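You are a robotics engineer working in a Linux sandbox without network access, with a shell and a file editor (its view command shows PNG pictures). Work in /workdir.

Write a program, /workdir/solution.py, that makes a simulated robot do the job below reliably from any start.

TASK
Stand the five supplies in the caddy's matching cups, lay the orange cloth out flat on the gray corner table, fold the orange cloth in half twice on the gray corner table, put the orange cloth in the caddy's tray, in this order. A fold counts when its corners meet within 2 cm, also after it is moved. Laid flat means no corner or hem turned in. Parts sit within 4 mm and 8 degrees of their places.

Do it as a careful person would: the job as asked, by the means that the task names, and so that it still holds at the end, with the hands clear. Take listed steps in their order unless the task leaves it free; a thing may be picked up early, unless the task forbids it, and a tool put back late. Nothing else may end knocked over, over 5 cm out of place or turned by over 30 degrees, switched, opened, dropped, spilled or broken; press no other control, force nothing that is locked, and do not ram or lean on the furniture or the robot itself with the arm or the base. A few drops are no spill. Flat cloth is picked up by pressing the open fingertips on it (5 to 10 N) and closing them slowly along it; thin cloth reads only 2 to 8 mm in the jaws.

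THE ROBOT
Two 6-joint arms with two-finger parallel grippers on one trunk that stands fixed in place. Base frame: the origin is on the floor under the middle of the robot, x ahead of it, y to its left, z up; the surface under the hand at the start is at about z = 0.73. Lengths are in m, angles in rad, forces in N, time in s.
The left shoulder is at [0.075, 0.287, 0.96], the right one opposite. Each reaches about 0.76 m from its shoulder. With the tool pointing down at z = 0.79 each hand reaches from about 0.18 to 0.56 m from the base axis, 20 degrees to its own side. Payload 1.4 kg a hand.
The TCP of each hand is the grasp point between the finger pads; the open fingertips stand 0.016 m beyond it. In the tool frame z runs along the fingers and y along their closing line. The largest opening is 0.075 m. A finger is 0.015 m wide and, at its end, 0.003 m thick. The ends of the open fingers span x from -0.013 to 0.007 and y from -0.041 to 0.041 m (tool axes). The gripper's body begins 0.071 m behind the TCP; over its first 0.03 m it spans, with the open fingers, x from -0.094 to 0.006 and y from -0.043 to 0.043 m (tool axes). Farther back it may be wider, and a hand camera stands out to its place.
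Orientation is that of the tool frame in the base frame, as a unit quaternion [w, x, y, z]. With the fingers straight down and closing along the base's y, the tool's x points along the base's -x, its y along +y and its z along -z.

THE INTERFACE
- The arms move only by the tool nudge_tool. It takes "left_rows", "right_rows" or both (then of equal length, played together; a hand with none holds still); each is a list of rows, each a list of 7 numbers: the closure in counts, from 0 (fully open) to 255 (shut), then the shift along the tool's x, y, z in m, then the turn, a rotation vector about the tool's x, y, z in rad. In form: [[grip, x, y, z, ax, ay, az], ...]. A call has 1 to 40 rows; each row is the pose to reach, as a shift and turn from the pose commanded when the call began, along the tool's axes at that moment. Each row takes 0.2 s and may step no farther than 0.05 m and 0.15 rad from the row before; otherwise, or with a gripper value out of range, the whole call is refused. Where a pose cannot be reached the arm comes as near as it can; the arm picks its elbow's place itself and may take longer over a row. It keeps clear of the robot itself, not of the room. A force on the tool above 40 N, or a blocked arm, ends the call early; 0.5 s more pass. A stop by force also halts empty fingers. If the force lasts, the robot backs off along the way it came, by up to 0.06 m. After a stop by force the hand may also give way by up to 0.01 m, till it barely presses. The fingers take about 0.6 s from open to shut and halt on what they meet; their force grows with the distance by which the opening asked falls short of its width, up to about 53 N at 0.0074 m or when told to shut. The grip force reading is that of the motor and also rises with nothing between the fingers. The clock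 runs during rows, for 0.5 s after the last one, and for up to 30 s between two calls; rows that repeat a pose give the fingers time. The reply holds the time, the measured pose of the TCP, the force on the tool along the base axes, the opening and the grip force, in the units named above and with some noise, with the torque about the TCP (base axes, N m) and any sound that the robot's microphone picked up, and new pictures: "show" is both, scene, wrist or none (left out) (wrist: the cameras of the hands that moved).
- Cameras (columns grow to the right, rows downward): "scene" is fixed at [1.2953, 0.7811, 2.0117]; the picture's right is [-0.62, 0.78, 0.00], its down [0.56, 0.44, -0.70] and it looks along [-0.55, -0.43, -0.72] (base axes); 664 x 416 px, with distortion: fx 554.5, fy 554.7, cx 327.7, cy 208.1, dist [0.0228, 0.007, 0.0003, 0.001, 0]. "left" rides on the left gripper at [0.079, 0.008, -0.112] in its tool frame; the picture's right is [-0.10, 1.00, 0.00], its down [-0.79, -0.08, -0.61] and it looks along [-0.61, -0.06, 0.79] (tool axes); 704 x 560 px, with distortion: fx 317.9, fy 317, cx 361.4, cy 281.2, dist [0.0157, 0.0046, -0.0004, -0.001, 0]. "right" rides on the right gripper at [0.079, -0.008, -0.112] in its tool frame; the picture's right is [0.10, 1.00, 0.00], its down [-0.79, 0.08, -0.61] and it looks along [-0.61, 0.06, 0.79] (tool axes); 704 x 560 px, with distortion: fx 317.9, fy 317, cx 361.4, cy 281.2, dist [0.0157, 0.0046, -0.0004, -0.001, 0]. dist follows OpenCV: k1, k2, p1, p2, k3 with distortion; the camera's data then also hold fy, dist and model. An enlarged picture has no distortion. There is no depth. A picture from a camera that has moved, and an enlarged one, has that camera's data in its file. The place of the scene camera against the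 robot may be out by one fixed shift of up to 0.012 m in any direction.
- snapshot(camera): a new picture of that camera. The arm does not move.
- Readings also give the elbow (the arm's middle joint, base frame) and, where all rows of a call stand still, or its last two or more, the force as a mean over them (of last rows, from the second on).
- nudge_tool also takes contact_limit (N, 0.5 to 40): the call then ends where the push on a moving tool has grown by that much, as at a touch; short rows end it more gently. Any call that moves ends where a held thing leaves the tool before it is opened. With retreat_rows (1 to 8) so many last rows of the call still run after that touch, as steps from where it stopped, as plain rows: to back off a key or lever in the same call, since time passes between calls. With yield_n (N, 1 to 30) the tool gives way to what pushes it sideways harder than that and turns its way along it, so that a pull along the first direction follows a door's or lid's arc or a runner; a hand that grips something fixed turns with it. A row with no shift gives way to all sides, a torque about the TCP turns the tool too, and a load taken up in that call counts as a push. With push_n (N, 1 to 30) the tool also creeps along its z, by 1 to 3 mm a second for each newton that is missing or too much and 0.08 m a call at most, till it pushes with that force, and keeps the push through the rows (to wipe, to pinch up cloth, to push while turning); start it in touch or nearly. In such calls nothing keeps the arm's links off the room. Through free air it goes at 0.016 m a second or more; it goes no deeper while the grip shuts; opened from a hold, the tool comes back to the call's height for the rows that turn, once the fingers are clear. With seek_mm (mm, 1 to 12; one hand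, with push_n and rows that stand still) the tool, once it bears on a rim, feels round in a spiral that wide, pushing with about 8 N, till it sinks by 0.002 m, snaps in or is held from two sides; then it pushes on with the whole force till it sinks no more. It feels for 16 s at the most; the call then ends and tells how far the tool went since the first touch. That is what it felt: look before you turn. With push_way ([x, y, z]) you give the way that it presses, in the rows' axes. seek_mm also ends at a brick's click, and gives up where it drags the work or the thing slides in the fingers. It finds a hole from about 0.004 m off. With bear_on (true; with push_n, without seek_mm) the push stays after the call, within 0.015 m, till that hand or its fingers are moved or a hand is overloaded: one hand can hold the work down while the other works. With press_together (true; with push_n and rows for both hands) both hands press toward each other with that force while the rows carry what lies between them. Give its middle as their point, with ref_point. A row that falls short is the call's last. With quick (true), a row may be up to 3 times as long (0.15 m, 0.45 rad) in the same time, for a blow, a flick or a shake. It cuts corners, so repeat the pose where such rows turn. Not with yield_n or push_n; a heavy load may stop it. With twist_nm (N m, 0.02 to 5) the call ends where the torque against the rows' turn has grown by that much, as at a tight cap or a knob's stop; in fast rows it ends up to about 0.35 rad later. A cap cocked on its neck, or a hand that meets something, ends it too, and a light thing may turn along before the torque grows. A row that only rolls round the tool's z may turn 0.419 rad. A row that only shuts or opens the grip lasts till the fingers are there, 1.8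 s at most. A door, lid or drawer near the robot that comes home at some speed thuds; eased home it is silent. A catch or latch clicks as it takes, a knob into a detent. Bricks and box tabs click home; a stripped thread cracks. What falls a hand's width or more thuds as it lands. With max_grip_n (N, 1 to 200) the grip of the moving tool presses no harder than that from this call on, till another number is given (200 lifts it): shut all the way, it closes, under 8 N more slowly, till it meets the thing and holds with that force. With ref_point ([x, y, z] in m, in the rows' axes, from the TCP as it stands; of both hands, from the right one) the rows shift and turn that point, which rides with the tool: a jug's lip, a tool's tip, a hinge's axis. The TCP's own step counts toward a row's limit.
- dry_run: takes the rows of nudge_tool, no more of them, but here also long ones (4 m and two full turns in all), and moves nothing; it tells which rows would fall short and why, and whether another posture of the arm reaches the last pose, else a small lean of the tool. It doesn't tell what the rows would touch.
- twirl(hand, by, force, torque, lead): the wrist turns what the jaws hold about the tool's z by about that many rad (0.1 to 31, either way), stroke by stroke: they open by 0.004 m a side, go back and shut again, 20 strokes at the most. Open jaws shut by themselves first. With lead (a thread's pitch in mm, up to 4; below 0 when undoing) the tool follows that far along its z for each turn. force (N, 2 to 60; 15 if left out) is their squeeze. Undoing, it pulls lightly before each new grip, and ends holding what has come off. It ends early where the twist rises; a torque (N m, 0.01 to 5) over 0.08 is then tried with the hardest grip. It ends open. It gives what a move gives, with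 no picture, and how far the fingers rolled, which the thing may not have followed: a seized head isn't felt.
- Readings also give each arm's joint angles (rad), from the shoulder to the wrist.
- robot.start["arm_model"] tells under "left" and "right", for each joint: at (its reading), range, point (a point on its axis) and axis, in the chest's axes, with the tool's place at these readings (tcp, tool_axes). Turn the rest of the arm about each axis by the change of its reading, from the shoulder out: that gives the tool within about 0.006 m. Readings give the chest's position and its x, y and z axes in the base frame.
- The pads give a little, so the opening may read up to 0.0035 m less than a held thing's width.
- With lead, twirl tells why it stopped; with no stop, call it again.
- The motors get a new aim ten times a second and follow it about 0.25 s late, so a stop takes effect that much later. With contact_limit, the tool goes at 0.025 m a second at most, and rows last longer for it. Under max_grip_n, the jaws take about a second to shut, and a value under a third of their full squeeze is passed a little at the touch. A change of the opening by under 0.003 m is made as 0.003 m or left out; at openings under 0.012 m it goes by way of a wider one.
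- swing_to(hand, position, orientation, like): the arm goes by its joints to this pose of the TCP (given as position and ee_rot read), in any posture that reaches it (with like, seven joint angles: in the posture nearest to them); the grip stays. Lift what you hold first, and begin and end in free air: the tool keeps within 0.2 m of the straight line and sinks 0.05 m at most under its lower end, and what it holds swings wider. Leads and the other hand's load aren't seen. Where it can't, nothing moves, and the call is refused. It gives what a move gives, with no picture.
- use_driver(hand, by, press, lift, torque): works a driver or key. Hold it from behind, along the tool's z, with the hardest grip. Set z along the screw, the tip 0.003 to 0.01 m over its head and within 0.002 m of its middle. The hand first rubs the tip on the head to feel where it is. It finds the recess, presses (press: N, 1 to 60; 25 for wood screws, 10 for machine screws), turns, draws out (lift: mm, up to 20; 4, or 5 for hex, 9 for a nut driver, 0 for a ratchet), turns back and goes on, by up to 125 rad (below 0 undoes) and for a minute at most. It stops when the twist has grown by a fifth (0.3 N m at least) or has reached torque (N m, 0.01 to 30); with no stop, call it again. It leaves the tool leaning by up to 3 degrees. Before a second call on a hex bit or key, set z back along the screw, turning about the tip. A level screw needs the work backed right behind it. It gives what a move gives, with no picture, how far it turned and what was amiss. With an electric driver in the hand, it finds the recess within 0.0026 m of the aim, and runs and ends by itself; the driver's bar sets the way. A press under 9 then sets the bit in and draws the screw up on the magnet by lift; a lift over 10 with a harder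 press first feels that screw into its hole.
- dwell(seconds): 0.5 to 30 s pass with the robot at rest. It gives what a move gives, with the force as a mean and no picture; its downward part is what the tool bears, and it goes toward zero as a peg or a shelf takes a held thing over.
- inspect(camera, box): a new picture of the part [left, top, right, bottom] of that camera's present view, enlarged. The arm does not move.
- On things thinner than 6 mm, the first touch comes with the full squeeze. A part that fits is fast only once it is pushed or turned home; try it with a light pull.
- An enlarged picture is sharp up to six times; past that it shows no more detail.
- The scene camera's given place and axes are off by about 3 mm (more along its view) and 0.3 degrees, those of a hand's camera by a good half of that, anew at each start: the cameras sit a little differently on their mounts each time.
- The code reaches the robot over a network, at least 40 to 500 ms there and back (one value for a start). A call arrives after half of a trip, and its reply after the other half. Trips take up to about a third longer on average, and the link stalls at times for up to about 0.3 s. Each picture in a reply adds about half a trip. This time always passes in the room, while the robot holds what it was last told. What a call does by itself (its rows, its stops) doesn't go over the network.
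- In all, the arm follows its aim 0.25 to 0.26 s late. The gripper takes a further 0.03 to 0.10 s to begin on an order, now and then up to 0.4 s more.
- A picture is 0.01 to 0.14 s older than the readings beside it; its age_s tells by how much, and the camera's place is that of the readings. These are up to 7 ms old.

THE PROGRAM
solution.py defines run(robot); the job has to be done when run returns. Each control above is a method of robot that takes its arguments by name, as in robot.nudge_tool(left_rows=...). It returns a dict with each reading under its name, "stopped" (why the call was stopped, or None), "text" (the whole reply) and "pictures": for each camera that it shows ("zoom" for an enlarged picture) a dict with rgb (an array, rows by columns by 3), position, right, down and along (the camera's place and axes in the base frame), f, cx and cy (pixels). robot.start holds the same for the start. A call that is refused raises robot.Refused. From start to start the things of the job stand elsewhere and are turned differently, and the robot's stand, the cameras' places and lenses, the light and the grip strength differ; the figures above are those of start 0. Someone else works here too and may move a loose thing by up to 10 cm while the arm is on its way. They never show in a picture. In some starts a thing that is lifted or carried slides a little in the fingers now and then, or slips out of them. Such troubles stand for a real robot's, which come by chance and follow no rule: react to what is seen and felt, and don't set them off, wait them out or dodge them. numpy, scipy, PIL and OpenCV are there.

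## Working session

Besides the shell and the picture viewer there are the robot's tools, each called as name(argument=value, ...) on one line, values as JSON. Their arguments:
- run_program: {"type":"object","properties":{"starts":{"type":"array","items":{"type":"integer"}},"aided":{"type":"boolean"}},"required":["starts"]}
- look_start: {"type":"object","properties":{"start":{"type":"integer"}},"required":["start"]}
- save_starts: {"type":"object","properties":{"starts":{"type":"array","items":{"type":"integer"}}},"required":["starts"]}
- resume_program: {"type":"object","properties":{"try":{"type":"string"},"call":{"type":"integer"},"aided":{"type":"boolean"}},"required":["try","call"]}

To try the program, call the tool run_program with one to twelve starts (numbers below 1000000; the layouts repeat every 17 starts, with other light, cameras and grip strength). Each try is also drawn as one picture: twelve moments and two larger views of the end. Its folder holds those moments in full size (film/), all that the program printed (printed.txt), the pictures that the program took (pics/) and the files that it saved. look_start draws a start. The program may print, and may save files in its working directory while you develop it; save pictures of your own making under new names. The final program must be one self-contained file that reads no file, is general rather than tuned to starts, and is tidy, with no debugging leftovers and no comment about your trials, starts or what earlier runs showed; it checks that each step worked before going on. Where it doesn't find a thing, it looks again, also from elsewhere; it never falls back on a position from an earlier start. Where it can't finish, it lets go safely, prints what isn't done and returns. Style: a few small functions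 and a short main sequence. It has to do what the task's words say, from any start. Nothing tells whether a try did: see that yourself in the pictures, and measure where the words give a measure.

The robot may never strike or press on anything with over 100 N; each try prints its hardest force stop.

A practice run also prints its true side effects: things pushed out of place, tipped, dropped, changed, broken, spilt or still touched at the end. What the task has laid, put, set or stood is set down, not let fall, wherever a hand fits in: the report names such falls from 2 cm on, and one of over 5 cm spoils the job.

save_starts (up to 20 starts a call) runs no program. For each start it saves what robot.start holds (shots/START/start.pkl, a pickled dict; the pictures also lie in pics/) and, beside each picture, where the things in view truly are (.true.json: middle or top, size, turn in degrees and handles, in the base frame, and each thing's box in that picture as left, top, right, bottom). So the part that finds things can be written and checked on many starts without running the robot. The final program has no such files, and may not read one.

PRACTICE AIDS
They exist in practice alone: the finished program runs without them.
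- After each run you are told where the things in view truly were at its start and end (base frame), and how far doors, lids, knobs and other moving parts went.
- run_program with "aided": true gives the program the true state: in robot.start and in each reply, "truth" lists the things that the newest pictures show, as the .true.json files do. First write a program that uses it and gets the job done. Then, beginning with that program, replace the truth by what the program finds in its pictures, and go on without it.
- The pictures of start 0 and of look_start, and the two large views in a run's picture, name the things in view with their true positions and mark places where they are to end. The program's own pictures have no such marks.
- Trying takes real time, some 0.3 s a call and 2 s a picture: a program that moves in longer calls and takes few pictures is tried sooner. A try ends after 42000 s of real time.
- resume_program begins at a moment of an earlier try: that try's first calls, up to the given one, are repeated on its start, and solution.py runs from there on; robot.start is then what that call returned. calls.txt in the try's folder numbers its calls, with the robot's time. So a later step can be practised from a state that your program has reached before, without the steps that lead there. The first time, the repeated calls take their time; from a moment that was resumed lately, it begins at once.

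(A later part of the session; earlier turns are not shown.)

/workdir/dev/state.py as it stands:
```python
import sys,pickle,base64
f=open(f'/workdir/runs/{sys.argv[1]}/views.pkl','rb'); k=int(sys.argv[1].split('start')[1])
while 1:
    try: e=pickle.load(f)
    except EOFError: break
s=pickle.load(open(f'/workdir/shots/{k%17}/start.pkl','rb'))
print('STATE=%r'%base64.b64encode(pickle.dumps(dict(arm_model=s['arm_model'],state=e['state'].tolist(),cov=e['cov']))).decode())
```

View /workdir/dev/s1.png

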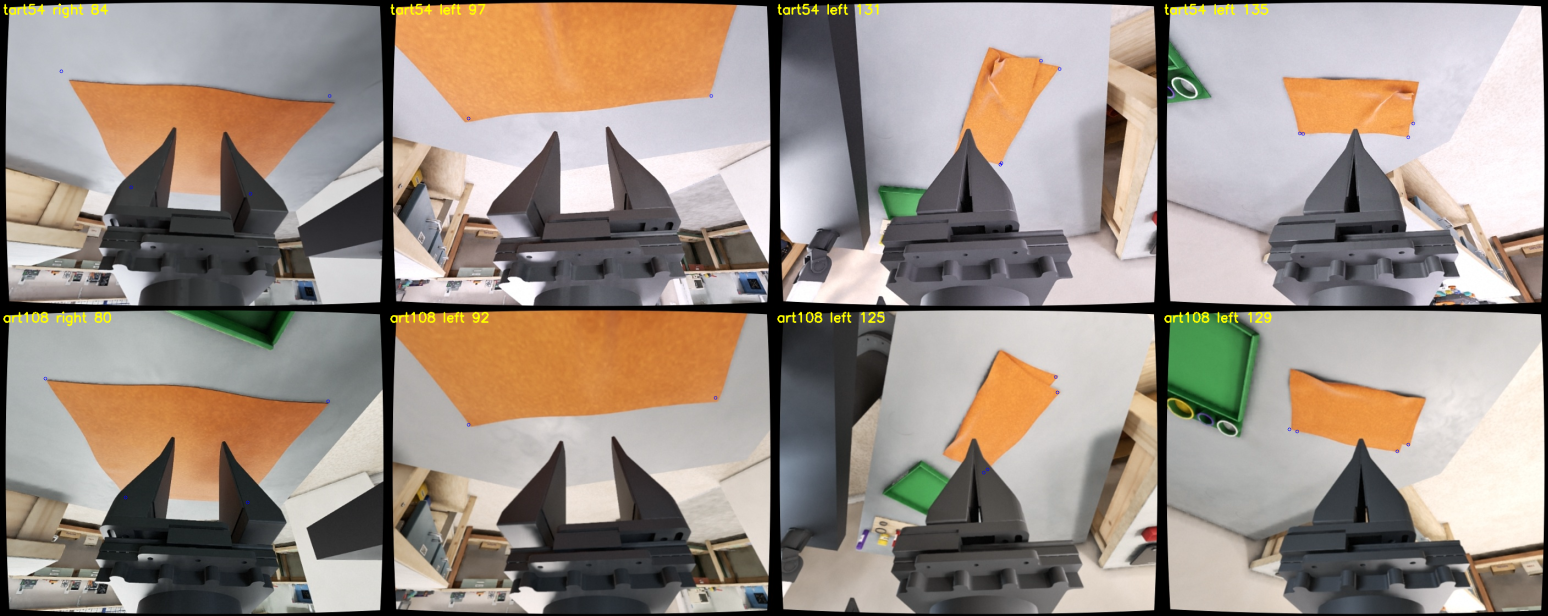

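```bash
cd /workdir && ls && wc -l src/*.py && cat dev/mk.sh dev/c.sh && cat src/a_base.py
```

```text
dev
pics
runs
shots
solution.py
src
start0
  570 src/a_base.py
  162 src/b_find.py
  109 src/c_plan.py
  239 src/d_supplies.py
   79 src/e_see.py
  179 src/f_touch.py
  268 src/g_fold.py
   26 src/h_main.py
 1632 total
#!/bin/bash
cd /workdir; cat src/[a-z]_*.py > dev/prog.py
# usage: sh dev/c.sh STATE_RUN|- FILES...
cd /workdir; sh dev/mk.sh; S=$1; shift; cat dev/prog.py dev/dbg.py dev/sup.py dev/log2.py > solution.py; [ $S != - ] && python dev/state.py $S >> solution.py; for f in "$@"; do cat dev/$f.py >> solution.py; done; python dev/lint.py solution.py
"""Stands five supplies in a caddy's cups, lays a cloth flat, folds it twice and puts it in the caddy's tray.

Everything is found with the hand cameras. The caddy doubles as the calibration target of both arms.
A pose is a pair (position, axes as the columns of a matrix) in the base frame.
"""
import contextlib
import copy
import itertools

import cv2
import numpy as np
from scipy.linalg import block_diag
from scipy.ndimage import gaussian_filter1d, map_coordinates
from scipy.optimize import least_squares
from scipy.spatial import ConvexHull
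from scipy.spatial.transform import Rotation

TABLE = .73
TRANSIT = TABLE + .2
UP = np.array([0., 0., 1.])
FULL_OPENING = .075
FINGERTIP = .016
CAMERA = np.array([.079, 0, -.112])
HUES = dict(red=(2, 14, .3), yellow=(52, 12, .4), green=(125, 38, .15),  # hue, spread, least saturation
            teal=(186, 17, .2), blue=(218, 16, .3), purple=(266, 24, .25))


class Failed(Exception):
    """A step did not work."""


# ---------------------------------------------------------------- geometry

def turn(vector):
    return Rotation.from_rotvec(vector).as_matrix()


def turn_of(matrix):
    return Rotation.from_matrix(matrix).as_rotvec()


def norm(v):
    return np.linalg.norm(v, axis=-1)


def unit(v):
    return v / (norm(v)[..., None] + 1e-12)


def way(heading):
    return np.array([np.cos(heading), np.sin(heading), 0.])


def heading_of(v):
    return np.arctan2(v[1], v[0])


def level(point, z):
    return np.array([point[0], point[1], z])


def hand_axes(heading, tilt=0.):
    """Tool axes with the fingers down, leaning toward `heading` by `tilt`, and the camera behind them."""
    return turn(heading * UP) @ np.diag([-1., 1., -1.]) @ turn([0, -tilt, 0])


def frame_of(axis, side):
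    """Axes with z along `axis` and y as near to `side` as can be."""
    x = unit(np.cross(side, axis))
    return np.transpose([x, np.cross(unit(axis), x), unit(axis)])


def raised(pose, by):
    return pose[0] + by * UP, pose[1]


def twisted(pose, twist):
    return pose[0] + twist[:3], turn(twist[3:]) @ pose[1]


def between(a, b, share):
    return a[0] + share * (b[0] - a[0]), a[1] @ turn(share * turn_of(a[1].T @ b[1]))


def apart(a, b):
    """How far two poses differ, a turn of 1 rad counting as 6 cm."""
    return norm(a[0] - b[0]) + .06 * norm(turn_of(a[1].T @ b[1]))


def lever(point, pivot):
    """Maps a small shift and turn about `pivot` to the twist that it gives at `point`."""
    return np.block([[np.eye(3), np.cross(point - pivot, np.eye(3))], [np.zeros((3, 3)), np.eye(3)]])


def cross_entropy(score, mean, cov, floor, rounds, count=600):
    """Maximises score(samples, round) by refitting a Gaussian to its best samples."""
    rng = np.random.default_rng(0)
    for step in range(rounds):
        samples = rng.multivariate_normal(mean, cov, count)
        best = samples[np.argsort(-score(samples, step))[:count // 25]]
        mean, cov = best.mean(0), 1.5 * np.cov(best.T) + np.diag(np.square(floor))
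    return mean


# ---------------------------------------------------------------- the robot

def box(x, y, z):
    return np.array(list(itertools.product(x, y, z)))


def hand_parts(opening):
    """The corners of the hand's convex parts in the tool frame: fingertips, finger roots, plate, motors and camera."""
    knuckle = box((-.035, .007), (0, .008), [-.012])
    tip = np.r_[box((-.013, .005), (0, .003), [FINGERTIP]), knuckle]
    root = np.r_[knuckle, box((-.098, .007), (0, .025), (-.05, -.06))]
    return [(part + [0, opening / 2, 0]) * [1, side, 1] for part in (tip, root) for side in (1, -1)] + [
        box((-.098, .007), (-.045, .045), (-.061, -.1)), box((-.11, .02), (-.065, .065), (-.13, -.22)),
        np.r_[CAMERA + box((-.012, .012), (-.02, .02), (-.012, .012)), box([0], (-.02, .02), (-.085, -.125))]]


class Arm:
    """One arm: its kinematics, its latest readings and how far these are from the truth."""
    JOINTS = [0, 1, 3, 4, 5, 6]
    MASSES = np.array([1.4, 1., .45, .4, .7])
    SAG = np.array([0, .4, .4, 8, 13, 0]) * 1e-3
    STIFFNESS = np.array([80, 80, 80, 20, 10, 10])
    BACKLASH = np.array([1.7, .4, 0, .3, .5, .8]) * 1e-3

    def __init__(self, side, start, errors):
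        model, chest = start['arm_model'][side], np.array(start['chest position'])
        self.side, self.errors = side, errors
        self.zero, self.limits, points, axes = (np.array(model[k])[self.JOINTS] for k in ('at', 'range', 'point', 'axis'))
        self.points, self.axes = points + chest, unit(axes)
        self.tool = model['tcp'] + chest, Rotation.from_matrix(np.transpose(model['tool_axes'])).as_matrix()
        self.limits[2, 0] = .38  # keeps the elbow from straightening
        self.shoulder, self.opening = self.points[0], FULL_OPENING
        self.q, self.last_way = self.zero, np.zeros(6)
        self.read(start)

    def read(self, reply):
        q = np.array(reply[self.side + '_joint angles'])[self.JOINTS]
        self.last_way = np.where(abs(q - self.q) > .002, np.sign(q - self.q), self.last_way)
        self.q, self.width, self.push = q, reply[self.side + '_width'], reply[self.side + '_wrist_force'][2]
        w, *xyz = reply[self.side + '_ee_rot']
        self.reading = np.array(reply[self.side + '_position']), Rotation.from_quat([*xyz, w]).as_matrix()

    def chain(self, q):
        """The tool's pose, and a point on and the direction of each joint's axis."""
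        axes, shift, points, lines = np.eye(3), np.zeros(3), [], []
        for line, point, angle in zip(self.axes, self.points, q - self.zero):
            points.append(axes @ point + shift)
            lines.append(axes @ line)
            axes = axes @ cv2.Rodrigues(line * angle)[0]
            shift = points[-1] - axes @ point
        return (axes @ self.tool[0] + shift, axes @ self.tool[1]), np.array(points), np.array(lines)

    def solve(self, pose, q=None, margin=.07):
        """Joint angles that reach the pose (near q, if that is given), or None."""
        if q is None:
            swing = heading_of(pose[0] - self.shoulder) - heading_of(self.tool[0] - self.shoulder)
            q = np.r_[self.zero[0] + swing * self.axes[0, 2], .6, 1.4, 1., self.zero[4], 0]
        for _ in range(25):
            (p, axes), points, lines = self.chain(q)
            miss = np.r_[pose[0] - p, cv2.Rodrigues(pose[1] @ axes.T)[0].ravel()]
            if abs(miss).max() < 5e-4:
                return q
            jacobian = np.c_[np.cross(lines, p - points), lines]
            step = np.linalg.solve(jacobian @ jacobian.T + 2e-4 * np.eye(6), jacobian @ miss)
            q = np.clip(q + step * min(1, .6 / abs(step).max()), self.limits[:, 0] + margin, self.limits[:, 1] - margin)
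        return None

    def reaches(self, pose, margin=.1):
        """Whether the tool can truly be brought to the pose, with the joints so far from their ends."""
        q = self.solve(pose, margin=0)
        return q is not None and self.solve(twisted(pose, -self.error_at(q)), q, margin) is not None

    def leaned(self, pose):
        """The pose with the fingers swung outward just enough to be in reach."""
        axis = np.cross(way(heading_of(pose[0] - self.shoulder)), UP)
        options = ((pose[0], turn(angle * axis) @ pose[1]) for angle in np.arange(0, 1, .1))
        return next((option for option in options if self.reaches(option, .12)), pose)

    def route(self, pose, height):
        """Poses that lead straight up to `height`, across as the joints would go, and straight down to the pose."""
        ends = [[self.leaned((level(p, max(p[2], z)), axes)) for z in (min(p[2] + .04, height), height)] for p, axes in (self.pose, pose)]
        a, b = (self.solve(end[1], margin=0) for end in ends)
        across = [] if a is None or b is None else [self.chain(a + share * (b - a))[0] for share in (.25, .5, .75)]
        stops = ends[0] + [self.leaned((level(p, max(p[2], height)), axes)) for p, axes in across] + ends[1][::-1] + [pose]
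        return [b for a, b in zip([self.pose] + stops, stops) if apart(a, b) > .001] or [pose]

    def reading_after(self, turns):
        """What the reading will be once the joints have turned by so much."""
        (p, axes), (q, turned) = self.chain(self.q)[0], self.chain(self.q + turns)[0]
        return self.reading[0] + q - p, turned @ axes.T @ self.reading[1]

    def straining(self, force):
        """The reading to aim for so that the soft joints push on what the fingertips touch with this force."""
        (p, axes), points, lines = self.chain(self.q)
        return self.reading_after(np.cross(lines, p + FINGERTIP * axes[:, 2] - points) @ force / self.STIFFNESS)

    def steering(self, point, shift):
        """The reading that shifts a point riding with the hand: by the wrist alone if only x and y are given,
        and never by the elbow, which moves in jerks."""
        _, points, lines = self.chain(self.q)
        used = [0, 0, 0, 1, 1, 0] if len(shift) == 2 else [1, 1, 0, 1, 0, 0]
        return self.reading_after(shift @ np.linalg.pinv(np.cross(lines, point - points)[:, :len(shift)] * np.c_[used]))

    def shapes(self):
        p, axes = self.pose
        return [p + part @ axes.T for part in hand_parts(self.width)]

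    def error_model(self, q):
        """The twist from read to true pose is known + gain @ errors (joint offsets, then the arm's seat)."""
        (p, axes), points, lines = self.chain(q)
        jacobian = np.c_[np.cross(lines, p - points), lines].T
        centres = np.array([points[1:3].mean(0), points[2:4].mean(0), points[4], points[5], p + axes @ [-.03, 0, -.09]])
        load = [(np.cross(centres[max(j - 1, 0):] - points[j], -9.81 * UP) @ lines[j]) @ self.MASSES[max(j - 1, 0):]
                for j in range(6)]
        return jacobian @ (self.SAG * load - self.BACKLASH * self.last_way), np.c_[jacobian, lever(p, self.shoulder)]

    def error_at(self, q):
        known, gain = self.error_model(q)
        return known + gain @ self.errors

    @property
    def pose(self):
        return twisted(self.reading, self.error_at(self.q))

    def readings_for(self, poses):
        """What the readings will be when the tool truly is at these poses."""
        q, result = self.q, []
        for pose in poses:
            solved = self.solve(twisted(pose, -self.error_at(q)), q, 0)
            q = q if solved is None else solved
            result.append(twisted(pose, -self.error_at(q)))
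        return result

    def rows(self, readings, opening=None):
        """The rows that lead through these readings while the fingers go evenly to the opening."""
        (p, axes), rows, spin = self.reading, [], np.zeros(3)
        openings = np.linspace(self.opening, self.opening if opening is None else opening, len(readings) + 1)[1:]
        for (position, turned), self.opening in zip(readings, openings):
            short = turn_of(axes.T @ turned)
            spin = min(short, short - 2 * np.pi * unit(short), key=lambda v: norm(v - spin))
            rows.append(np.r_[255 * np.clip(1 - self.opening / FULL_OPENING, 0, 1), (position - p) @ axes, spin].tolist())
        return rows


class Rig:
    """Both arms and one Kalman filter for the caddy's place (x, y, yaw) and the arms' errors."""
    ARM_SPREAD = [.012, .012, .012, .04, .04, .045, .015, .01, .006, .012, .018, .012]

    def __init__(self, robot):
        self.robot, self.supplies, self.soft, self.cloth = robot, new_supplies(), np.zeros((0, 3)), None
        self.state = np.zeros(27)
        self.cov = np.diag(np.r_[.02, .02, .1, self.ARM_SPREAD, self.ARM_SPREAD]) ** 2
        self.slots = dict(left=slice(3, 15), right=slice(15, 27))
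        self.left, self.right = self.arms = [Arm(side, robot.start, self.state[slot]) for side, slot in self.slots.items()]
        for arm in self.arms:  # the tool's position, unlike its axes, is read to some millimetres
            self.update(self.gain(arm, arm.error_model(arm.q)[1])[:3], np.zeros(3), np.eye(3) * .006 ** 2)

    def gain(self, arm, part):
        whole = np.zeros((6, 27))
        whole[:, self.slots[arm.side]] = part
        return whole

    def update(self, gain, surprise, noise):
        blend = self.cov @ gain.T @ np.linalg.inv(gain @ self.cov @ gain.T + noise)
        self.state += blend @ surprise
        self.cov -= blend @ gain @ self.cov
        return gain @ blend @ surprise

    @property
    def caddy(self):
        return level(self.state, TABLE), turn(self.state[2] * UP)

    def play(self, tracks, opening=None, **options):
        """One call that takes each arm through its list of readings."""
        reply = self.robot.nudge_tool(**{arm.side + '_rows': arm.rows(track, opening) for arm, track in tracks.items()}, **options)
        for arm in self.arms:
            arm.read(reply)
        return reply

    def move(self, paths, step=.035, **options):
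        """Takes each arm through its list of poses, all in step. Returns why that was cut short, or None."""
        marks = {arm: [arm.reading] + arm.readings_for(poses) for arm, poses in paths.items()}
        tracks = {arm: [] for arm in paths}
        for legs in zip(*(zip(m, m[1:]) for m in marks.values())):
            count = 1 + int(max(max(norm(b[0] - a[0]) / step, norm(turn_of(a[1].T @ b[1])) / .12) for a, b in legs))
            for arm, (a, b) in zip(paths, legs):
                tracks[arm] += [between(a, b, (k + 1) / count) for k in range(count)]
        for first in range(0, len(tracks[arm]), 26):
            part = {arm: track[first:first + 26] for arm, track in tracks.items()}
            stopped = self.play(part, **options)['stopped']
            if stopped or any(norm(arm.reading[0] - track[-1][0]) > .03 for arm, track in part.items()):
                return stopped or 'fell short'

    def allows(self, paths):
        """Whether the robot would follow the paths without coming too near to itself."""
        rows = {arm.side + '_rows': arm.rows(arm.readings_for(poses)) for arm, poses in paths.items()}
        try:
            return 'fall short' not in self.robot.dry_run(**rows)['text']
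        except self.robot.Refused:
            return False

    def settle(self, targets, within=.002, tries=4):
        """Repeats small moves till the soft arms have truly arrived."""
        for _ in range(tries):
            off = {arm: [pose] for arm, pose in targets.items() if apart(arm.pose, pose) > within}
            if off:
                self.move(off, step=.02)

    def press(self, arms, force):
        """Bears down with so many newtons more; with None, takes off whatever push the arms now have."""
        aims = {arm: arm.straining(UP * (max(arm.push, 0) if force is None else -force)) for arm in arms}
        return self.play({arm: [between(arm.reading, aims[arm], k / 4) for k in (1, 2, 3, 4)] for arm in arms})

    def set_fingers(self, arms, opening, rows=1, **options):
        return self.play({arm: [arm.reading] * rows for arm in arms}, opening, **options)

    def look(self, arm):
        return View(arm, self.play({arm: [arm.reading]}, show='wrist')['pictures'][arm.side])


class View:
    """A hand camera's picture, undistorted, with the hand's pose and a mask of what the hand leaves free."""

    def __init__(self, arm, picture):
        self.arm, self.reading, self.error = arm, arm.reading, arm.error_model(arm.q)
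        self.correction = np.zeros(6)
        p, axes = arm.reading
        self.mount = (picture['position'] - p) @ axes, axes.T @ np.transpose([picture[k] for k in ('right', 'down', 'along')])
        self.lens = np.array([[picture['f'], 0, picture['cx'] - .5],
                              [0, picture.get('fy', picture['f']), picture['cy'] - .5], [0, 0, 1]])
        self.rgb, self.whole = (cv2.undistort(image, self.lens, np.array(picture.get('dist', [0.] * 5)))
                               for image in (picture['rgb'], np.ones(picture['rgb'].shape[:2], np.uint8)))
        self.hand = [self.pixels(part) for part in hand_parts(arm.width)[:5]]
        self.free, self.maps = self.without([]).free, {}

    def without(self, shapes, hand=True):
        """The same view with these convex sets of points masked out, and its own hand too unless told otherwise."""
        view, free = copy.copy(self), self.whole.copy()
        ahead = self.pose[1] @ self.mount[1][:, 2]
        for pixels in hand * self.hand + [self.project(points) for points in shapes if ((points - self.eye) @ ahead).min() > .02]:
            cv2.fillConvexPoly(free, cv2.convexHull(pixels.round().astype(np.int32)), 0)
        view.free, view.maps = cv2.erode(free, np.ones((5, 5), np.uint8), borderValue=0), {}
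        return view

    @property
    def pose(self):
        return twisted(self.reading, self.error[0] + self.error[1] @ self.arm.errors + self.correction)

    @property
    def eye(self):
        p, axes = self.pose
        return p + axes @ self.mount[0]

    def pixels(self, local):
        seen = (local - self.mount[0]) @ self.mount[1] @ self.lens.T
        return seen[..., :2] / np.maximum(seen[..., 2:], .01)

    def project(self, points):
        p, axes = self.pose
        return self.pixels((points - p) @ axes)

    def ground(self, pixels, z=TABLE):
        """Where the pixels' rays meet the level plane at height z."""
        rays = np.c_[pixels, np.ones(len(pixels))] @ (self.pose[1] @ self.mount[1] @ np.linalg.inv(self.lens)).T
        return self.eye + rays * (z - self.eye[2]) / np.minimum(rays[:, 2:], -.05)

    def colour(self, name):
        """How surely each pixel has the named colour, from 0 to 1."""
        if name not in self.maps:
            smooth = cv2.GaussianBlur(self.rgb, (0, 0), .7).astype(np.float32) / 255
            h, s, v = cv2.split(cv2.cvtColor(smooth, cv2.COLOR_RGB2HSV))
            if name == 'white':
                pale = v * (1 - 1.5 * s)
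                share = np.clip(2.5 * pale / np.median(pale[(s < .25) & (v > .25)]) - 2.6, 0, 1)
            elif name == 'orange':  # its saturation, with the table taken as neutral gray
                h, s, v = cv2.split(cv2.cvtColor(smooth / np.median(smooth[(s < .25) & (v > .25)], 0), cv2.COLOR_RGB2HSV))
                share = s * (abs(h - 27) < 13) * (v > .65)
            else:
                hue, spread, saturation = HUES[name]
                share = np.exp(-(((h - hue + 180) % 360 - 180) / spread) ** 4)
                share *= np.clip((s - saturation) / .2, 0, 1) * np.clip(v / .08 - .5, 0, 1)
            self.maps[name] = share
        return self.maps[name] * self.free

    def layers(self, name, blur):
        """Red, green, blue and the share of the named colour or of a white label on it, blurred."""
        if (name, blur) not in self.maps:
            share = self.colour(name)
            share = np.maximum(share, .8 * self.colour('white') * cv2.dilate(share, np.ones((41, 41), np.uint8)))
            self.maps[name, blur] = cv2.GaussianBlur(np.float32(np.dstack([self.rgb, share])), (0, 0), .8 * blur)
        return self.maps[name, blur]


def sample(image, pixels):
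    return map_coordinates(image, np.moveaxis(pixels[..., ::-1], -1, 0), order=1)


def plane(z, cell, low=(.1, -.9), high=(.9, .75)):
    """A grid of points on a level plane; its rows run along x."""
    x, y = np.meshgrid(np.arange(low[0], high[0], cell), np.arange(low[1], high[1], cell), indexing='ij')
    return np.stack([x, y, np.full_like(x, z)], -1)


def look_at(point, heading, tilt, distance, lead=.28):
    """The pose from which the point is seen `lead` rad ahead of the fingers' direction."""
    axes = hand_axes(heading, tilt)
    return point - axes @ (CAMERA + distance * np.array([-np.sin(lead), 0, np.cos(lead)])), axes


# ---------------------------------------------------------------- the caddy

CUPS = dict(blue=(.0915, .0125), red=(.057, .010), yellow=(.012, .023), purple=(-.0375, .0145), white=(-.084, .020))
CUP_ROW, RIM, FLOOR = .102, .024, .004
PLATE, TRAY_END = (.107, .135), .065
CONTRAST = dict(green=(-.5, 1, -.5), blue=(0, -.7, 1), red=(1, -1, 0), yellow=(1, 0, -.3),
                purple=(.5, -.7, .7), white=(.5, 0, .5))


def caddy_outline(eye):
    """Points, tangents and colours of the caddy's silhouette and cup rims seen from `eye`, all in its own frame."""
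    (x, y), found = PLATE, []
    corners = np.array([(-x, -y, 0), (x, -y, 0), (x, TRAY_END, 0), (x, y, 0), (-x, y, 0), (-x, TRAY_END, 0), (-x, -y, 0)])
    for a, b, height in zip(corners, corners[1:], (RIM, RIM, FLOOR, FLOOR, FLOOR, RIM)):
        along = unit(b - a)
        facing = (eye - a) @ np.cross(along, UP) > 0
        for point in a + np.arange(.015, norm(b - a) - .01, .008)[:, None] * along:
            if not (facing and point[1] == -y and abs(point[0]) < .07):  # the label breaks this edge
                found.append((point + UP * (.0015 if facing else height - .0005), along, 'green'))
    for name, (x, radius) in CUPS.items():
        for out in map(way, np.arange(20) * np.pi / 10):
            found.append(([x, CUP_ROW, RIM - .0005] + out * (radius + .0011), np.cross(UP, out), name))
    return map(np.array, zip(*found))


def search_caddy(view):
    """The caddy's rough x, y and yaw by matching its plan against the view, and how well that matches."""
    cell = .005
    grid = plane(TABLE + .015, cell)
    pixels = view.project(grid)
    layers = [2 * view.colour('green') - view.free, sum(view.colour(name) for name in CUPS if name != 'white')]
    seen = np.float32([sample(layer, pixels) for layer in layers])
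    patch, results = plane(0, cell, (-.2, -.2), (.2025, .2025)), []
    for yaw in np.arange(-np.pi, np.pi, .07):
        x, y, _ = np.moveaxis(patch @ turn(yaw * UP), -1, 0)
        outside = np.maximum(abs(x) - PLATE[0], abs(y) - PLATE[1])
        cups = np.any([np.hypot(x - at, y - CUP_ROW) < radius + .008 for at, radius in CUPS.values()], 0)
        plan = np.float32([(outside < 0) * ~cups * 1. - (outside > 0) * (outside < .025), 3. * cups])
        match = sum(cv2.filter2D(a, -1, b, borderType=cv2.BORDER_CONSTANT) for a, b in zip(seen, plan))
        results.append((match.max() / (outside < 0).sum(), *grid.reshape(-1, 3)[match.argmax(), :2], yaw))
    return max(results)


def fit_caddy(view, caddy, cov):
    """The twist of the hand that lays the caddy's outline on the picture, and its covariance; or None."""
    origin, axes = caddy
    p, hand = view.pose
    points, tangents, names = caddy_outline((view.eye - origin) @ axes)
    points, tangents, edge = points @ axes.T + origin, tangents @ axes.T, names == 'green'

    def seen(places, twists):
        return view.pixels((places - p - twists[..., None, :3]) @ turn(twists[..., 3:]) @ hand)

    across = .006 * np.cross(tangents[edge], UP)

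    def overlap(twists, step):
        blur = lambda image: cv2.GaussianBlur(image, (0, 0), max(6 - step, 1.5))
        green = blur(view.colour('green') - .5 * view.free)
        total = (sample(green, seen(points[edge] - across, twists)) - sample(green, seen(points[edge] + across, twists))).sum(1)
        for name in CUPS:
            total += sample(blur(view.colour(name)), seen(points[names == name], twists)).sum(1) * (.6 if name == 'white' else 2)
        return total - .5 * (twists @ np.linalg.inv(cov) * twists).sum(1)

    twist = cross_entropy(overlap, np.zeros(6), cov, [.0007] * 3 + [.002] * 3, 8)
    weights, prior = np.array([CONTRAST[name] for name in names]), np.linalg.cholesky(np.linalg.inv(4 * cov)).T
    for reach in 6, 4, 3, 2.5:
        at = seen(points, twist)
        along = unit(seen(points + 1e-4 * tangents, twist) - at)
        targets, normals, ok = trace(view, at, along, reach, weights, ~edge)

        def misses(x):
            return ((seen(points, x) - targets) * normals).sum(1)[ok]

        fit = least_squares(lambda x: np.r_[misses(x), .5 * prior @ x], twist, loss='cauchy', f_scale=max(.4, reach / 8), x_scale=.01)
        twist = fit.x
    good = abs(misses(twist)) < 1.2
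    visible = sample(view.free, at) > .9
    if good.sum() < max(30, .45 * visible.sum()) or (~edge[ok] & good).sum() < .17 * (visible & ~edge).sum() - 4:
        return None
    return twist, .6 ** 2 * np.linalg.inv(fit.jac.T @ fit.jac)


def trace(view, at, along, reach, weights=None, ridge=None):
    """Looks across each point of an outline for any edge nearby, or for a falling edge or a ridge of weighted colours."""
    normals = along[:, ::-1] * [-1, 1]
    offsets = np.arange(-reach - 4, reach + 4.01, .125)
    line = at[:, None] + normals[:, None] * offsets[:, None]
    image = view.rgb.astype(np.float32)
    values = sum(cv2.remap(image, np.float32(line + k * along[:, None]), None, cv2.INTER_CUBIC) for k in (-1, 0, 1)) / 3
    slope, bend = 8 * gaussian_filter1d(values, 7, 1, 1), 64 * gaussian_filter1d(values, 10, 1, 2)
    strength = norm(slope) if weights is None else -(np.where(ridge[:, None, None], bend, slope) * weights[:, None]).sum(2)
    strength = strength[:, 32:-32]
    best = strength.argmax(1)
    ok = (strength.max(1) > 3) & (best > 0) & (best < strength.shape[1] - 1) & (sample(view.free, line).min(1) > 0)
    return at + normals * offsets[32 + best, None], normals, ok


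def sight_caddy(rig, views, in_front=()):
    """Refines the filter and the views' own poses by the caddy in them, searching the first anew if that has moved."""
    noise = np.diag([.001] * 3 + [.0025] * 3) ** 2
    place, cov = rig.state[:3], rig.cov.copy()
    in_front = [*in_front, *(s.surface(s.in_cup(rig.caddy)) for s in rig.supplies if s.done)]
    for anew in (False, True) if place.any() else (True,):
        if anew:
            match, *place = search_caddy(views[0])
            if match < .3:
                return False
            cov[:3], cov[:, :3] = 0, 0
            cov[:3, :3] = np.diag([.012, .012, .07]) ** 2
        origin, sightings = level(place, TABLE), []
        for view in views:
            gain = rig.gain(view.arm, view.error[1])
            gain[:, :3] = -lever(view.pose[0], origin)[:, [0, 1, 5]]
            expected = gain @ cov @ gain.T + noise
            clear = view.without(in_front + [shape for other in rig.arms if other is not view.arm for shape in other.shapes()])
            fit = fit_caddy(clear, (origin, turn(place[2] * UP)), expected + 4 * noise)
            if fit and (anew or fit[0] @ np.linalg.solve(expected + fit[1], fit[0]) < 40):
                sightings.append((view, gain, fit[0], noise + fit[1]))
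        if sightings:
            seen, gains, twists, noises = zip(*sightings)
            rig.state[:3], rig.cov = place, cov
            explained = rig.update(np.concatenate(gains), np.concatenate(twists), block_diag(*noises))
            for view, correction in zip(seen, twists - explained.reshape(-1, 6)):
                view.correction = correction
            return True
    return False


def visit(rig, arm, poses):
    """Takes the arm to the first of the poses that it can reach; tells whether there was one."""
    for pose in poses:
        path = arm.reaches(pose, .07) and {arm: arm.route(pose, TRANSIT)}
        if path and rig.allows(path):
            rig.move(path, step=.045)
            return True
    return False


def park(rig, *arms):
    """Raises the hands and takes them to their own sides."""
    homes = {arm: (np.array([.28, 1.4 * arm.shoulder[1], 1.02]), hand_axes(0)) for arm in arms}
    rig.move({arm: [arm.leaned((level(arm.pose[0], max(arm.pose[0][2], .96)), arm.pose[1])), homes[arm]] for arm in arms}, step=.045)


def calibrate(rig, arm):
    """Views the caddy from several sides, till its place and this arm's errors are known."""
    sightings = 0
    for swing, tilt, shift in (0, .2, 0), (.9, .15, .15), (-.9, .15, -.15), (0, .6, .3), (.5, .45, -.3), (-.5, .45, 0), (0, 0, 0):
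        point = rig.caddy[0] if rig.state[:3].any() else np.array([.42, -.18 + shift, TABLE])
        heading = heading_of(point - arm.shoulder)
        if visit(rig, arm, (look_at(point, heading + swing * less, tilt + more, .37)
                            for less in (1, .6) for more in (0, .2, -.2, -.4, .4))):
            sightings += sight_caddy(rig, [rig.look(arm)])
        if sightings == 4:
            return
    if sightings < 2:
        raise Failed('the caddy was not found')
```

```bash
cd /workdir && cat src/e_see.py src/f_touch.py
```

```text
# ---------------------------------------------------------------- seeing the cloth

SIDE, CLOTH_CELL = .302, .002


def orange_at(view, points):
    """Whether the view shows cloth at the points; it looks paler the more aslant it is seen."""
    return sample(view.colour('orange'), view.project(points)) > .1 + .45 * unit(view.eye - points)[..., 2]


class Outline:
    """The cloth as the views show it from above. Its corners go round from the near right one to the near left one."""

    def __init__(self, views, z=TABLE + .002):
        grid = plane(z, CLOTH_CELL, (.1, -.5), (.9, .8))
        seen = sum(sample(view.free, view.project(grid)) for view in views)
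        orange = sum(orange_at(view, grid) * 1. for view in views) > .49 * np.maximum(seen, 1)
        _, labels, stats, _ = cv2.connectedComponentsWithStats(cv2.erode(np.uint8(orange), np.ones((5, 5))))
        mask = orange & (cv2.dilate(np.uint8(labels == 1 + np.argmax(np.r_[stats[1:, 4], 0])), np.ones((9, 9))) > 0)
        self.points, self.area = grid[mask], mask.sum() * CLOTH_CELL ** 2
        self.found = self.area > .003
        self.whole = self.found and (seen[cv2.dilate(np.uint8(mask), np.ones((5, 5))) > 0] > 0).all()
        if self.found:
            middle, _, angle = cv2.minAreaRect(np.float32(self.points[:, :2]))
            self.middle, self.yaw = level(middle, z), np.radians((angle + 45) % 90 - 45)
            self.corners = np.array([self.points[np.argmax(self.points @ way(self.yaw + k * np.pi / 4))] for k in (-3, -1, 1, 3)])
            self.ahead = unit(np.array([-1, 1, 1, -1]) @ self.corners)
            self.size = np.ptp(self.points @ turn(self.yaw * UP), axis=0)[:2]
            depth = cv2.distanceTransform(np.uint8(mask), cv2.DIST_L2, 5) * CLOTH_CELL
            self.inner = grid[depth > min(.045, .7 * depth.max())]

    def folded(self, times):
        """Whether it has the shape of the flat cloth folded in half so many times."""
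        size = SIDE / np.array([1 + (times > 0), 1 + (times > 1)])
        return (abs(np.sort(self.size) - size - .005) < .03).all() and self.area > .88 * size.prod()


def see_cloth(rig, point):
    """Looks down at the cloth with the left hand, from more places if need be, till all its outline has been seen."""
    arm, views = rig.left, []
    arm.opening = 0
    for swing, shift in (-.9, 0), (.3, 0), (-.6, -.15), (0, .1), (-1.2, 0), (0, -.3):
        aim = level(point, TABLE) + [0, shift, 0]
        heading = heading_of(aim - arm.shoulder)
        if visit(rig, arm, (look_at(aim, heading + swing * less, tilt, distance, .42)
                            for distance in (.45, .4) for less in (1, .6) for tilt in (.1, .3, -.1, .5, .7))):
            views.append(rig.look(arm))
            cloth = Outline(views)
            if cloth.whole:
                rig.cloth = cloth
                return cloth
            if cloth.found:
                point = cloth.points.mean(0) - [0, shift, 0]
    raise Failed('the cloth was not found')


def corner_in(view, near, outward):
    """The cloth's corner that points `outward` near the given point, as this view shows it; or None."""
    grid = level(near, 0) + plane(TABLE + .003, .001, (-.05, -.05), (.05, .05))
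    points = grid[cv2.morphologyEx(np.uint8(orange_at(view, grid)), cv2.MORPH_OPEN, np.ones((3, 3))) > 0]
    if len(points) < 100:
        return None
    corner = points[np.argsort(points @ outward)[-4:]].mean(0)
    clear = sample(view.free, view.project(corner + .002 * unit(outward))[None])[0] and abs(corner - near)[:2].max() < .047
    return corner if clear else None


def hem_middle(view, ends, out):
    """The middle of the hem whose ends are about here, with the cloth on the side away from `out`."""
    along = unit(ends[1] - ends[0])
    ends = [corner_in(view, end, out + sign * along) for end, sign in zip(ends, (-1, 1))]
    if any(end is None for end in ends):
        raise Failed('the cloth has moved')
    middle, along = np.mean(ends, 0), unit(ends[1] - ends[0])
    out = unit(out - (out @ along) * along)
    lines = middle + np.r_[-.045:-.024:.005, .025:.046:.005][:, None, None] * along + np.arange(-.04, .05, .001)[:, None] * out
    return middle + np.clip(.001 * np.median(orange_at(view, lines).sum(1)) - .04, -.03, .03) * out


# ---------------------------------------------------------------- sliding, pinching and clamping the cloth

HELD = .001  # the least opening with cloth in the jaws


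def fingertip(pose):
    return pose[0] + pose[1] @ [np.clip(-.05 * pose[1][2, 0] - .004, -.013, .005), 0, FINGERTIP]


def tip_at(point, axes, height=0.):
    """The pose that has the fingertips so far above this point of the table."""
    return level(point, TABLE + height) - fingertip((0, axes)), axes


def workable(room, arm, pose, gap, margin):
    """Whether the arm reaches the pose, clear of the things on the table and of the robot's own platform."""
    x, _, z = (pose[0] + np.array([CAMERA, [0, 0, -.15]]) @ pose[1].T).T
    return ((x > .202) | (z > .9)).all() and room.gap(raised(pose, .005)) > gap and arm.reaches(pose, margin)


def stance(room, arm, point, heading, tilt, height=0., twists=(.45,)):
    """The workable pose with the fingertips over the point, with as little more twist and tilt as may be."""
    options = sorted(itertools.product(np.arange(-8, 9) * .15, np.arange(0, .86 + 1.5 * height - tilt, .07)),
                     key=lambda option: abs(option[0]) + .8 * option[1])
    for twist in twists:
        for swing, more in options:
            pose = tip_at(point, hand_axes(heading + swing, tilt + more), height)
            if abs(swing) < twist + .01 and workable(room, arm, pose, .008, .1):
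                return pose
    raise Failed('the cloth is out of reach')


def press_on(rig, arm, pose, opening, force):
    """Presses the open fingertips on the cloth at this pose. Returns the options that keep up the push in a move."""
    arm.opening = opening
    rig.move({arm: arm.route(raised(pose, .025), TABLE + .13)}, step=.04)
    rig.settle({arm: raised(pose, .01)}, .004, 2)
    rig.move({arm: [pose]}, step=.004)
    pressing = dict(push_n=force, push_way=(-UP @ arm.pose[1]).tolist())
    rig.play({arm: [arm.reading] * 4}, **pressing)
    return pressing


def slide_path(rig, cloth, middle, yaw):
    """The left hand's poses that drag the cloth to this place, from a spot where friction also turns it aright."""
    arm, room, shift, spin = rig.left, Room(rig, FULL_OPENING), level(middle - cloth.middle, 0), yaw - cloth.yaw
    pull, offsets = turn(-spin / 2 * UP) @ unit(shift), cloth.inner - cloth.middle
    aside = np.clip(norm(cloth.points - cloth.middle).mean() ** 2 * spin / norm(shift), -.1, .1)
    for less, lead in (1, .07), (1, 0), (.6, 0), (.3, -.05), (0, .1):
        offset = offsets[np.argmin(abs(offsets @ np.cross(pull, UP) - less * aside) + .3 * abs(offsets @ pull - lead))]
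        heading, path = heading_of(cloth.middle + offset + shift / 2 - arm.shoulder) - spin / 2, []
        with contextlib.suppress(Failed):
            for share in np.linspace(0, 1 + .008 / norm(shift), 5):
                chord = share * np.sinc(share * spin / 2 / np.pi) / np.sinc(spin / 2 / np.pi) * turn((share - 1) * spin / 2 * UP) @ shift
                path.append(stance(room, arm, cloth.middle + chord + turn(share * spin * UP) @ offset, heading + share * spin, 0))
            return path
    raise Failed('the cloth is out of reach')


def slide(rig, middle, yaw):
    """Drags the cloth to this place under the left hand's fingertips, and looks where it has come to lie."""
    arm, path = rig.left, slide_path(rig, rig.cloth, middle, yaw)
    pressing = press_on(rig, arm, path[0], FULL_OPENING, 5)
    rig.move({arm: [raised(pose, fingertip(arm.pose)[2] - TABLE) for pose in path[1:]]}, step=.012, **pressing)
    rig.move({arm: [raised(arm.pose, .03), arm.leaned(raised(arm.pose, .1))]}, step=.02)
    see_cloth(rig, middle)


def bring(rig, middle, yaw, within):
    """Slides the cloth till it lies within so much of this place, along x and y."""
    for _ in range(3):
        off, askew = abs(rig.cloth.middle - middle)[:2], abs(rig.cloth.yaw - yaw)
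        if (off > within).any() or askew > .17 and norm(off) > .01:
            slide(rig, middle, yaw)


def pinch(rig, arm, spot, axes, opening, force):
    """Presses the open fingertips on the spot and closes them slowly along the cloth."""
    arm.opening = opening
    rig.move({arm: [tip_at(spot, axes, height) for height in (.035, .018)]}, step=.02)
    rig.settle({arm: tip_at(spot, axes, .014)}, .0025)
    rig.move({arm: [tip_at(spot, axes)]}, step=.004)
    for _ in range(3):
        rig.press([arm], force)
        if not rig.set_fingers([arm], 0, max_grip_n=25)['stopped']:
            rig.press([arm], -force)
            break
        arm.opening = max(arm.width - .004, 0)
    squeeze(rig, arm)


def squeeze(rig, arm):
    rig.set_fingers([arm], 0, 2, max_grip_n=200)
    if arm.width < HELD:
        raise Failed('the fingers missed the cloth')


class Jaw:
    """A hand used like tongs, with the finger on this side of the tool's y axis (1 or -1) underneath the cloth."""

    def __init__(self, rig, arm, side, firmness=.3):
        self.rig, self.arm, self.side = rig, arm, side
        self.options = sorted(itertools.product(np.arange(-13, 14) * .07, (0, .15, .3, -.2), (0, -.1, .1, -.2)),
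                              key=lambda o: abs(o[0]) + firmness * (abs(o[1]) + abs(o[2])))

    def finger(self, opening):
        return np.array([.005, self.side * (max(opening, .003) / 2 + .003), FINGERTIP])

    @property
    def tip(self):
        return self.arm.pose[0] + self.arm.pose[1] @ self.finger(self.arm.width)

    def at(self, point, height, axes):
        """The pose with the lower fingertip so far above the point."""
        return level(point, TABLE + height) - axes @ self.finger(self.arm.opening), axes

    def pose(self, point, height, heading, slope, swing=0., roll=0.):
        """The workable pose there that is nearest to the one asked for: the jaws' plane falls by `slope` toward
        `heading`, and the fingers are swung within that plane and rolled about themselves."""
        room, side = Room(self.rig, self.arm.opening + .005), self.side
        for steeper, less, aside in self.options:
            plane_axes = turn((heading + aside) * UP) @ turn([0, slope + steeper, 0]) @ turn(side * swing * (1 - less) * UP)
            pose = self.at(point, height, plane_axes @ [[0, 0, 1], [-side, 0, 0], [0, -side, 0]] @ turn(roll * UP))
            if min(slope, .5) <= slope + steeper <= max(slope, 1.65) and workable(room, self.arm, pose, 0, .05):
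                return pose
        raise Failed('the cloth is out of reach')

    def move(self, poses, step):
        self.rig.move({self.arm: poses}, step=step)

    def track(self, opening, rows, rise=0.):
        """The readings that keep the lower fingertip in place, or let it rise, while the fingers go to the opening."""
        tip, axes = self.tip, self.arm.pose[1]
        steps = np.linspace((self.arm.width, 0), (opening, rise), rows + 1)[1:]
        return self.arm.readings_for([(tip + up * UP - axes @ self.finger(width), axes) for width, up in steps])

    def open(self, opening, rows):
        self.rig.play({self.arm: self.track(opening, rows)}, opening)

    def shut(self, rise):
        self.rig.play({self.arm: self.track(.016, 5, rise)}, .016)
        self.rig.set_fingers([self.arm], 0, max_grip_n=25)
        squeeze(self.rig, self.arm)


def scoop(jaw, nose, heading, depth, reach):
    """Clamps a folded edge: the lower fingertip waits on the table before the edge's `nose`, and the left hand,
    pressing `reach` behind that, slides the cloth `depth` far up the finger, which points toward `heading`."""
    rig, right, left, ahead = jaw.rig, jaw.arm, jaw.rig.left, way(heading)
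    right.opening = .05
    waiting = jaw.pose(nose - .015 * ahead, 0, min(heading, 1.4) if jaw.side > 0 else heading, .68)
    spot = nose + reach * ahead + .009 * jaw.side * np.cross(UP, ahead)
    pushing = stance(Room(rig, .05), left, spot, heading + np.pi, .5, .002, (.3,))
    jaw.move(right.route(raised(waiting, .05), TABLE + .17), .045)
    rig.settle({right: raised(waiting, .014)}, .003, 3)
    jaw.move([waiting], .004)
    rig.press([right], 2)
    pressing = press_on(rig, left, pushing, .03, 4)
    goal = (fingertip(left.pose) + jaw.tip - nose) @ ahead - depth
    for _ in range(3):
        short = fingertip(left.pose) @ ahead - goal
        if short > .004:
            rig.move({left: [(left.pose[0] - (short + .009) * ahead, left.pose[1])]}, step=.006, **pressing)
    rig.press([right], -2)
    jaw.shut(.006)
    rig.move({left: [raised(left.pose, .02), (left.pose[0] + .03 * ahead + .05 * UP, left.pose[1])]}, step=.02)


def set_free(rig):
    """Lowers whatever the hands hold till it rests, lets go and takes them away."""
    holding_arms = [arm for arm in rig.arms if arm.opening == 0 and arm.width > HELD]
    if holding_arms:
        rig.move({arm: [arm.leaned(tip_at(fingertip(arm.pose), arm.pose[1], .02))] for arm in holding_arms}, step=.01, contact_limit=12)
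    for arm in holding_arms:
        rig.set_fingers([arm], min(arm.width + .025, FULL_OPENING), 3)
    rig.move({arm: [arm.leaned((arm.pose[0] - .04 * arm.pose[1][:, 2], arm.pose[1]))] for arm in rig.arms}, step=.01)
    park(rig, *rig.arms)
```

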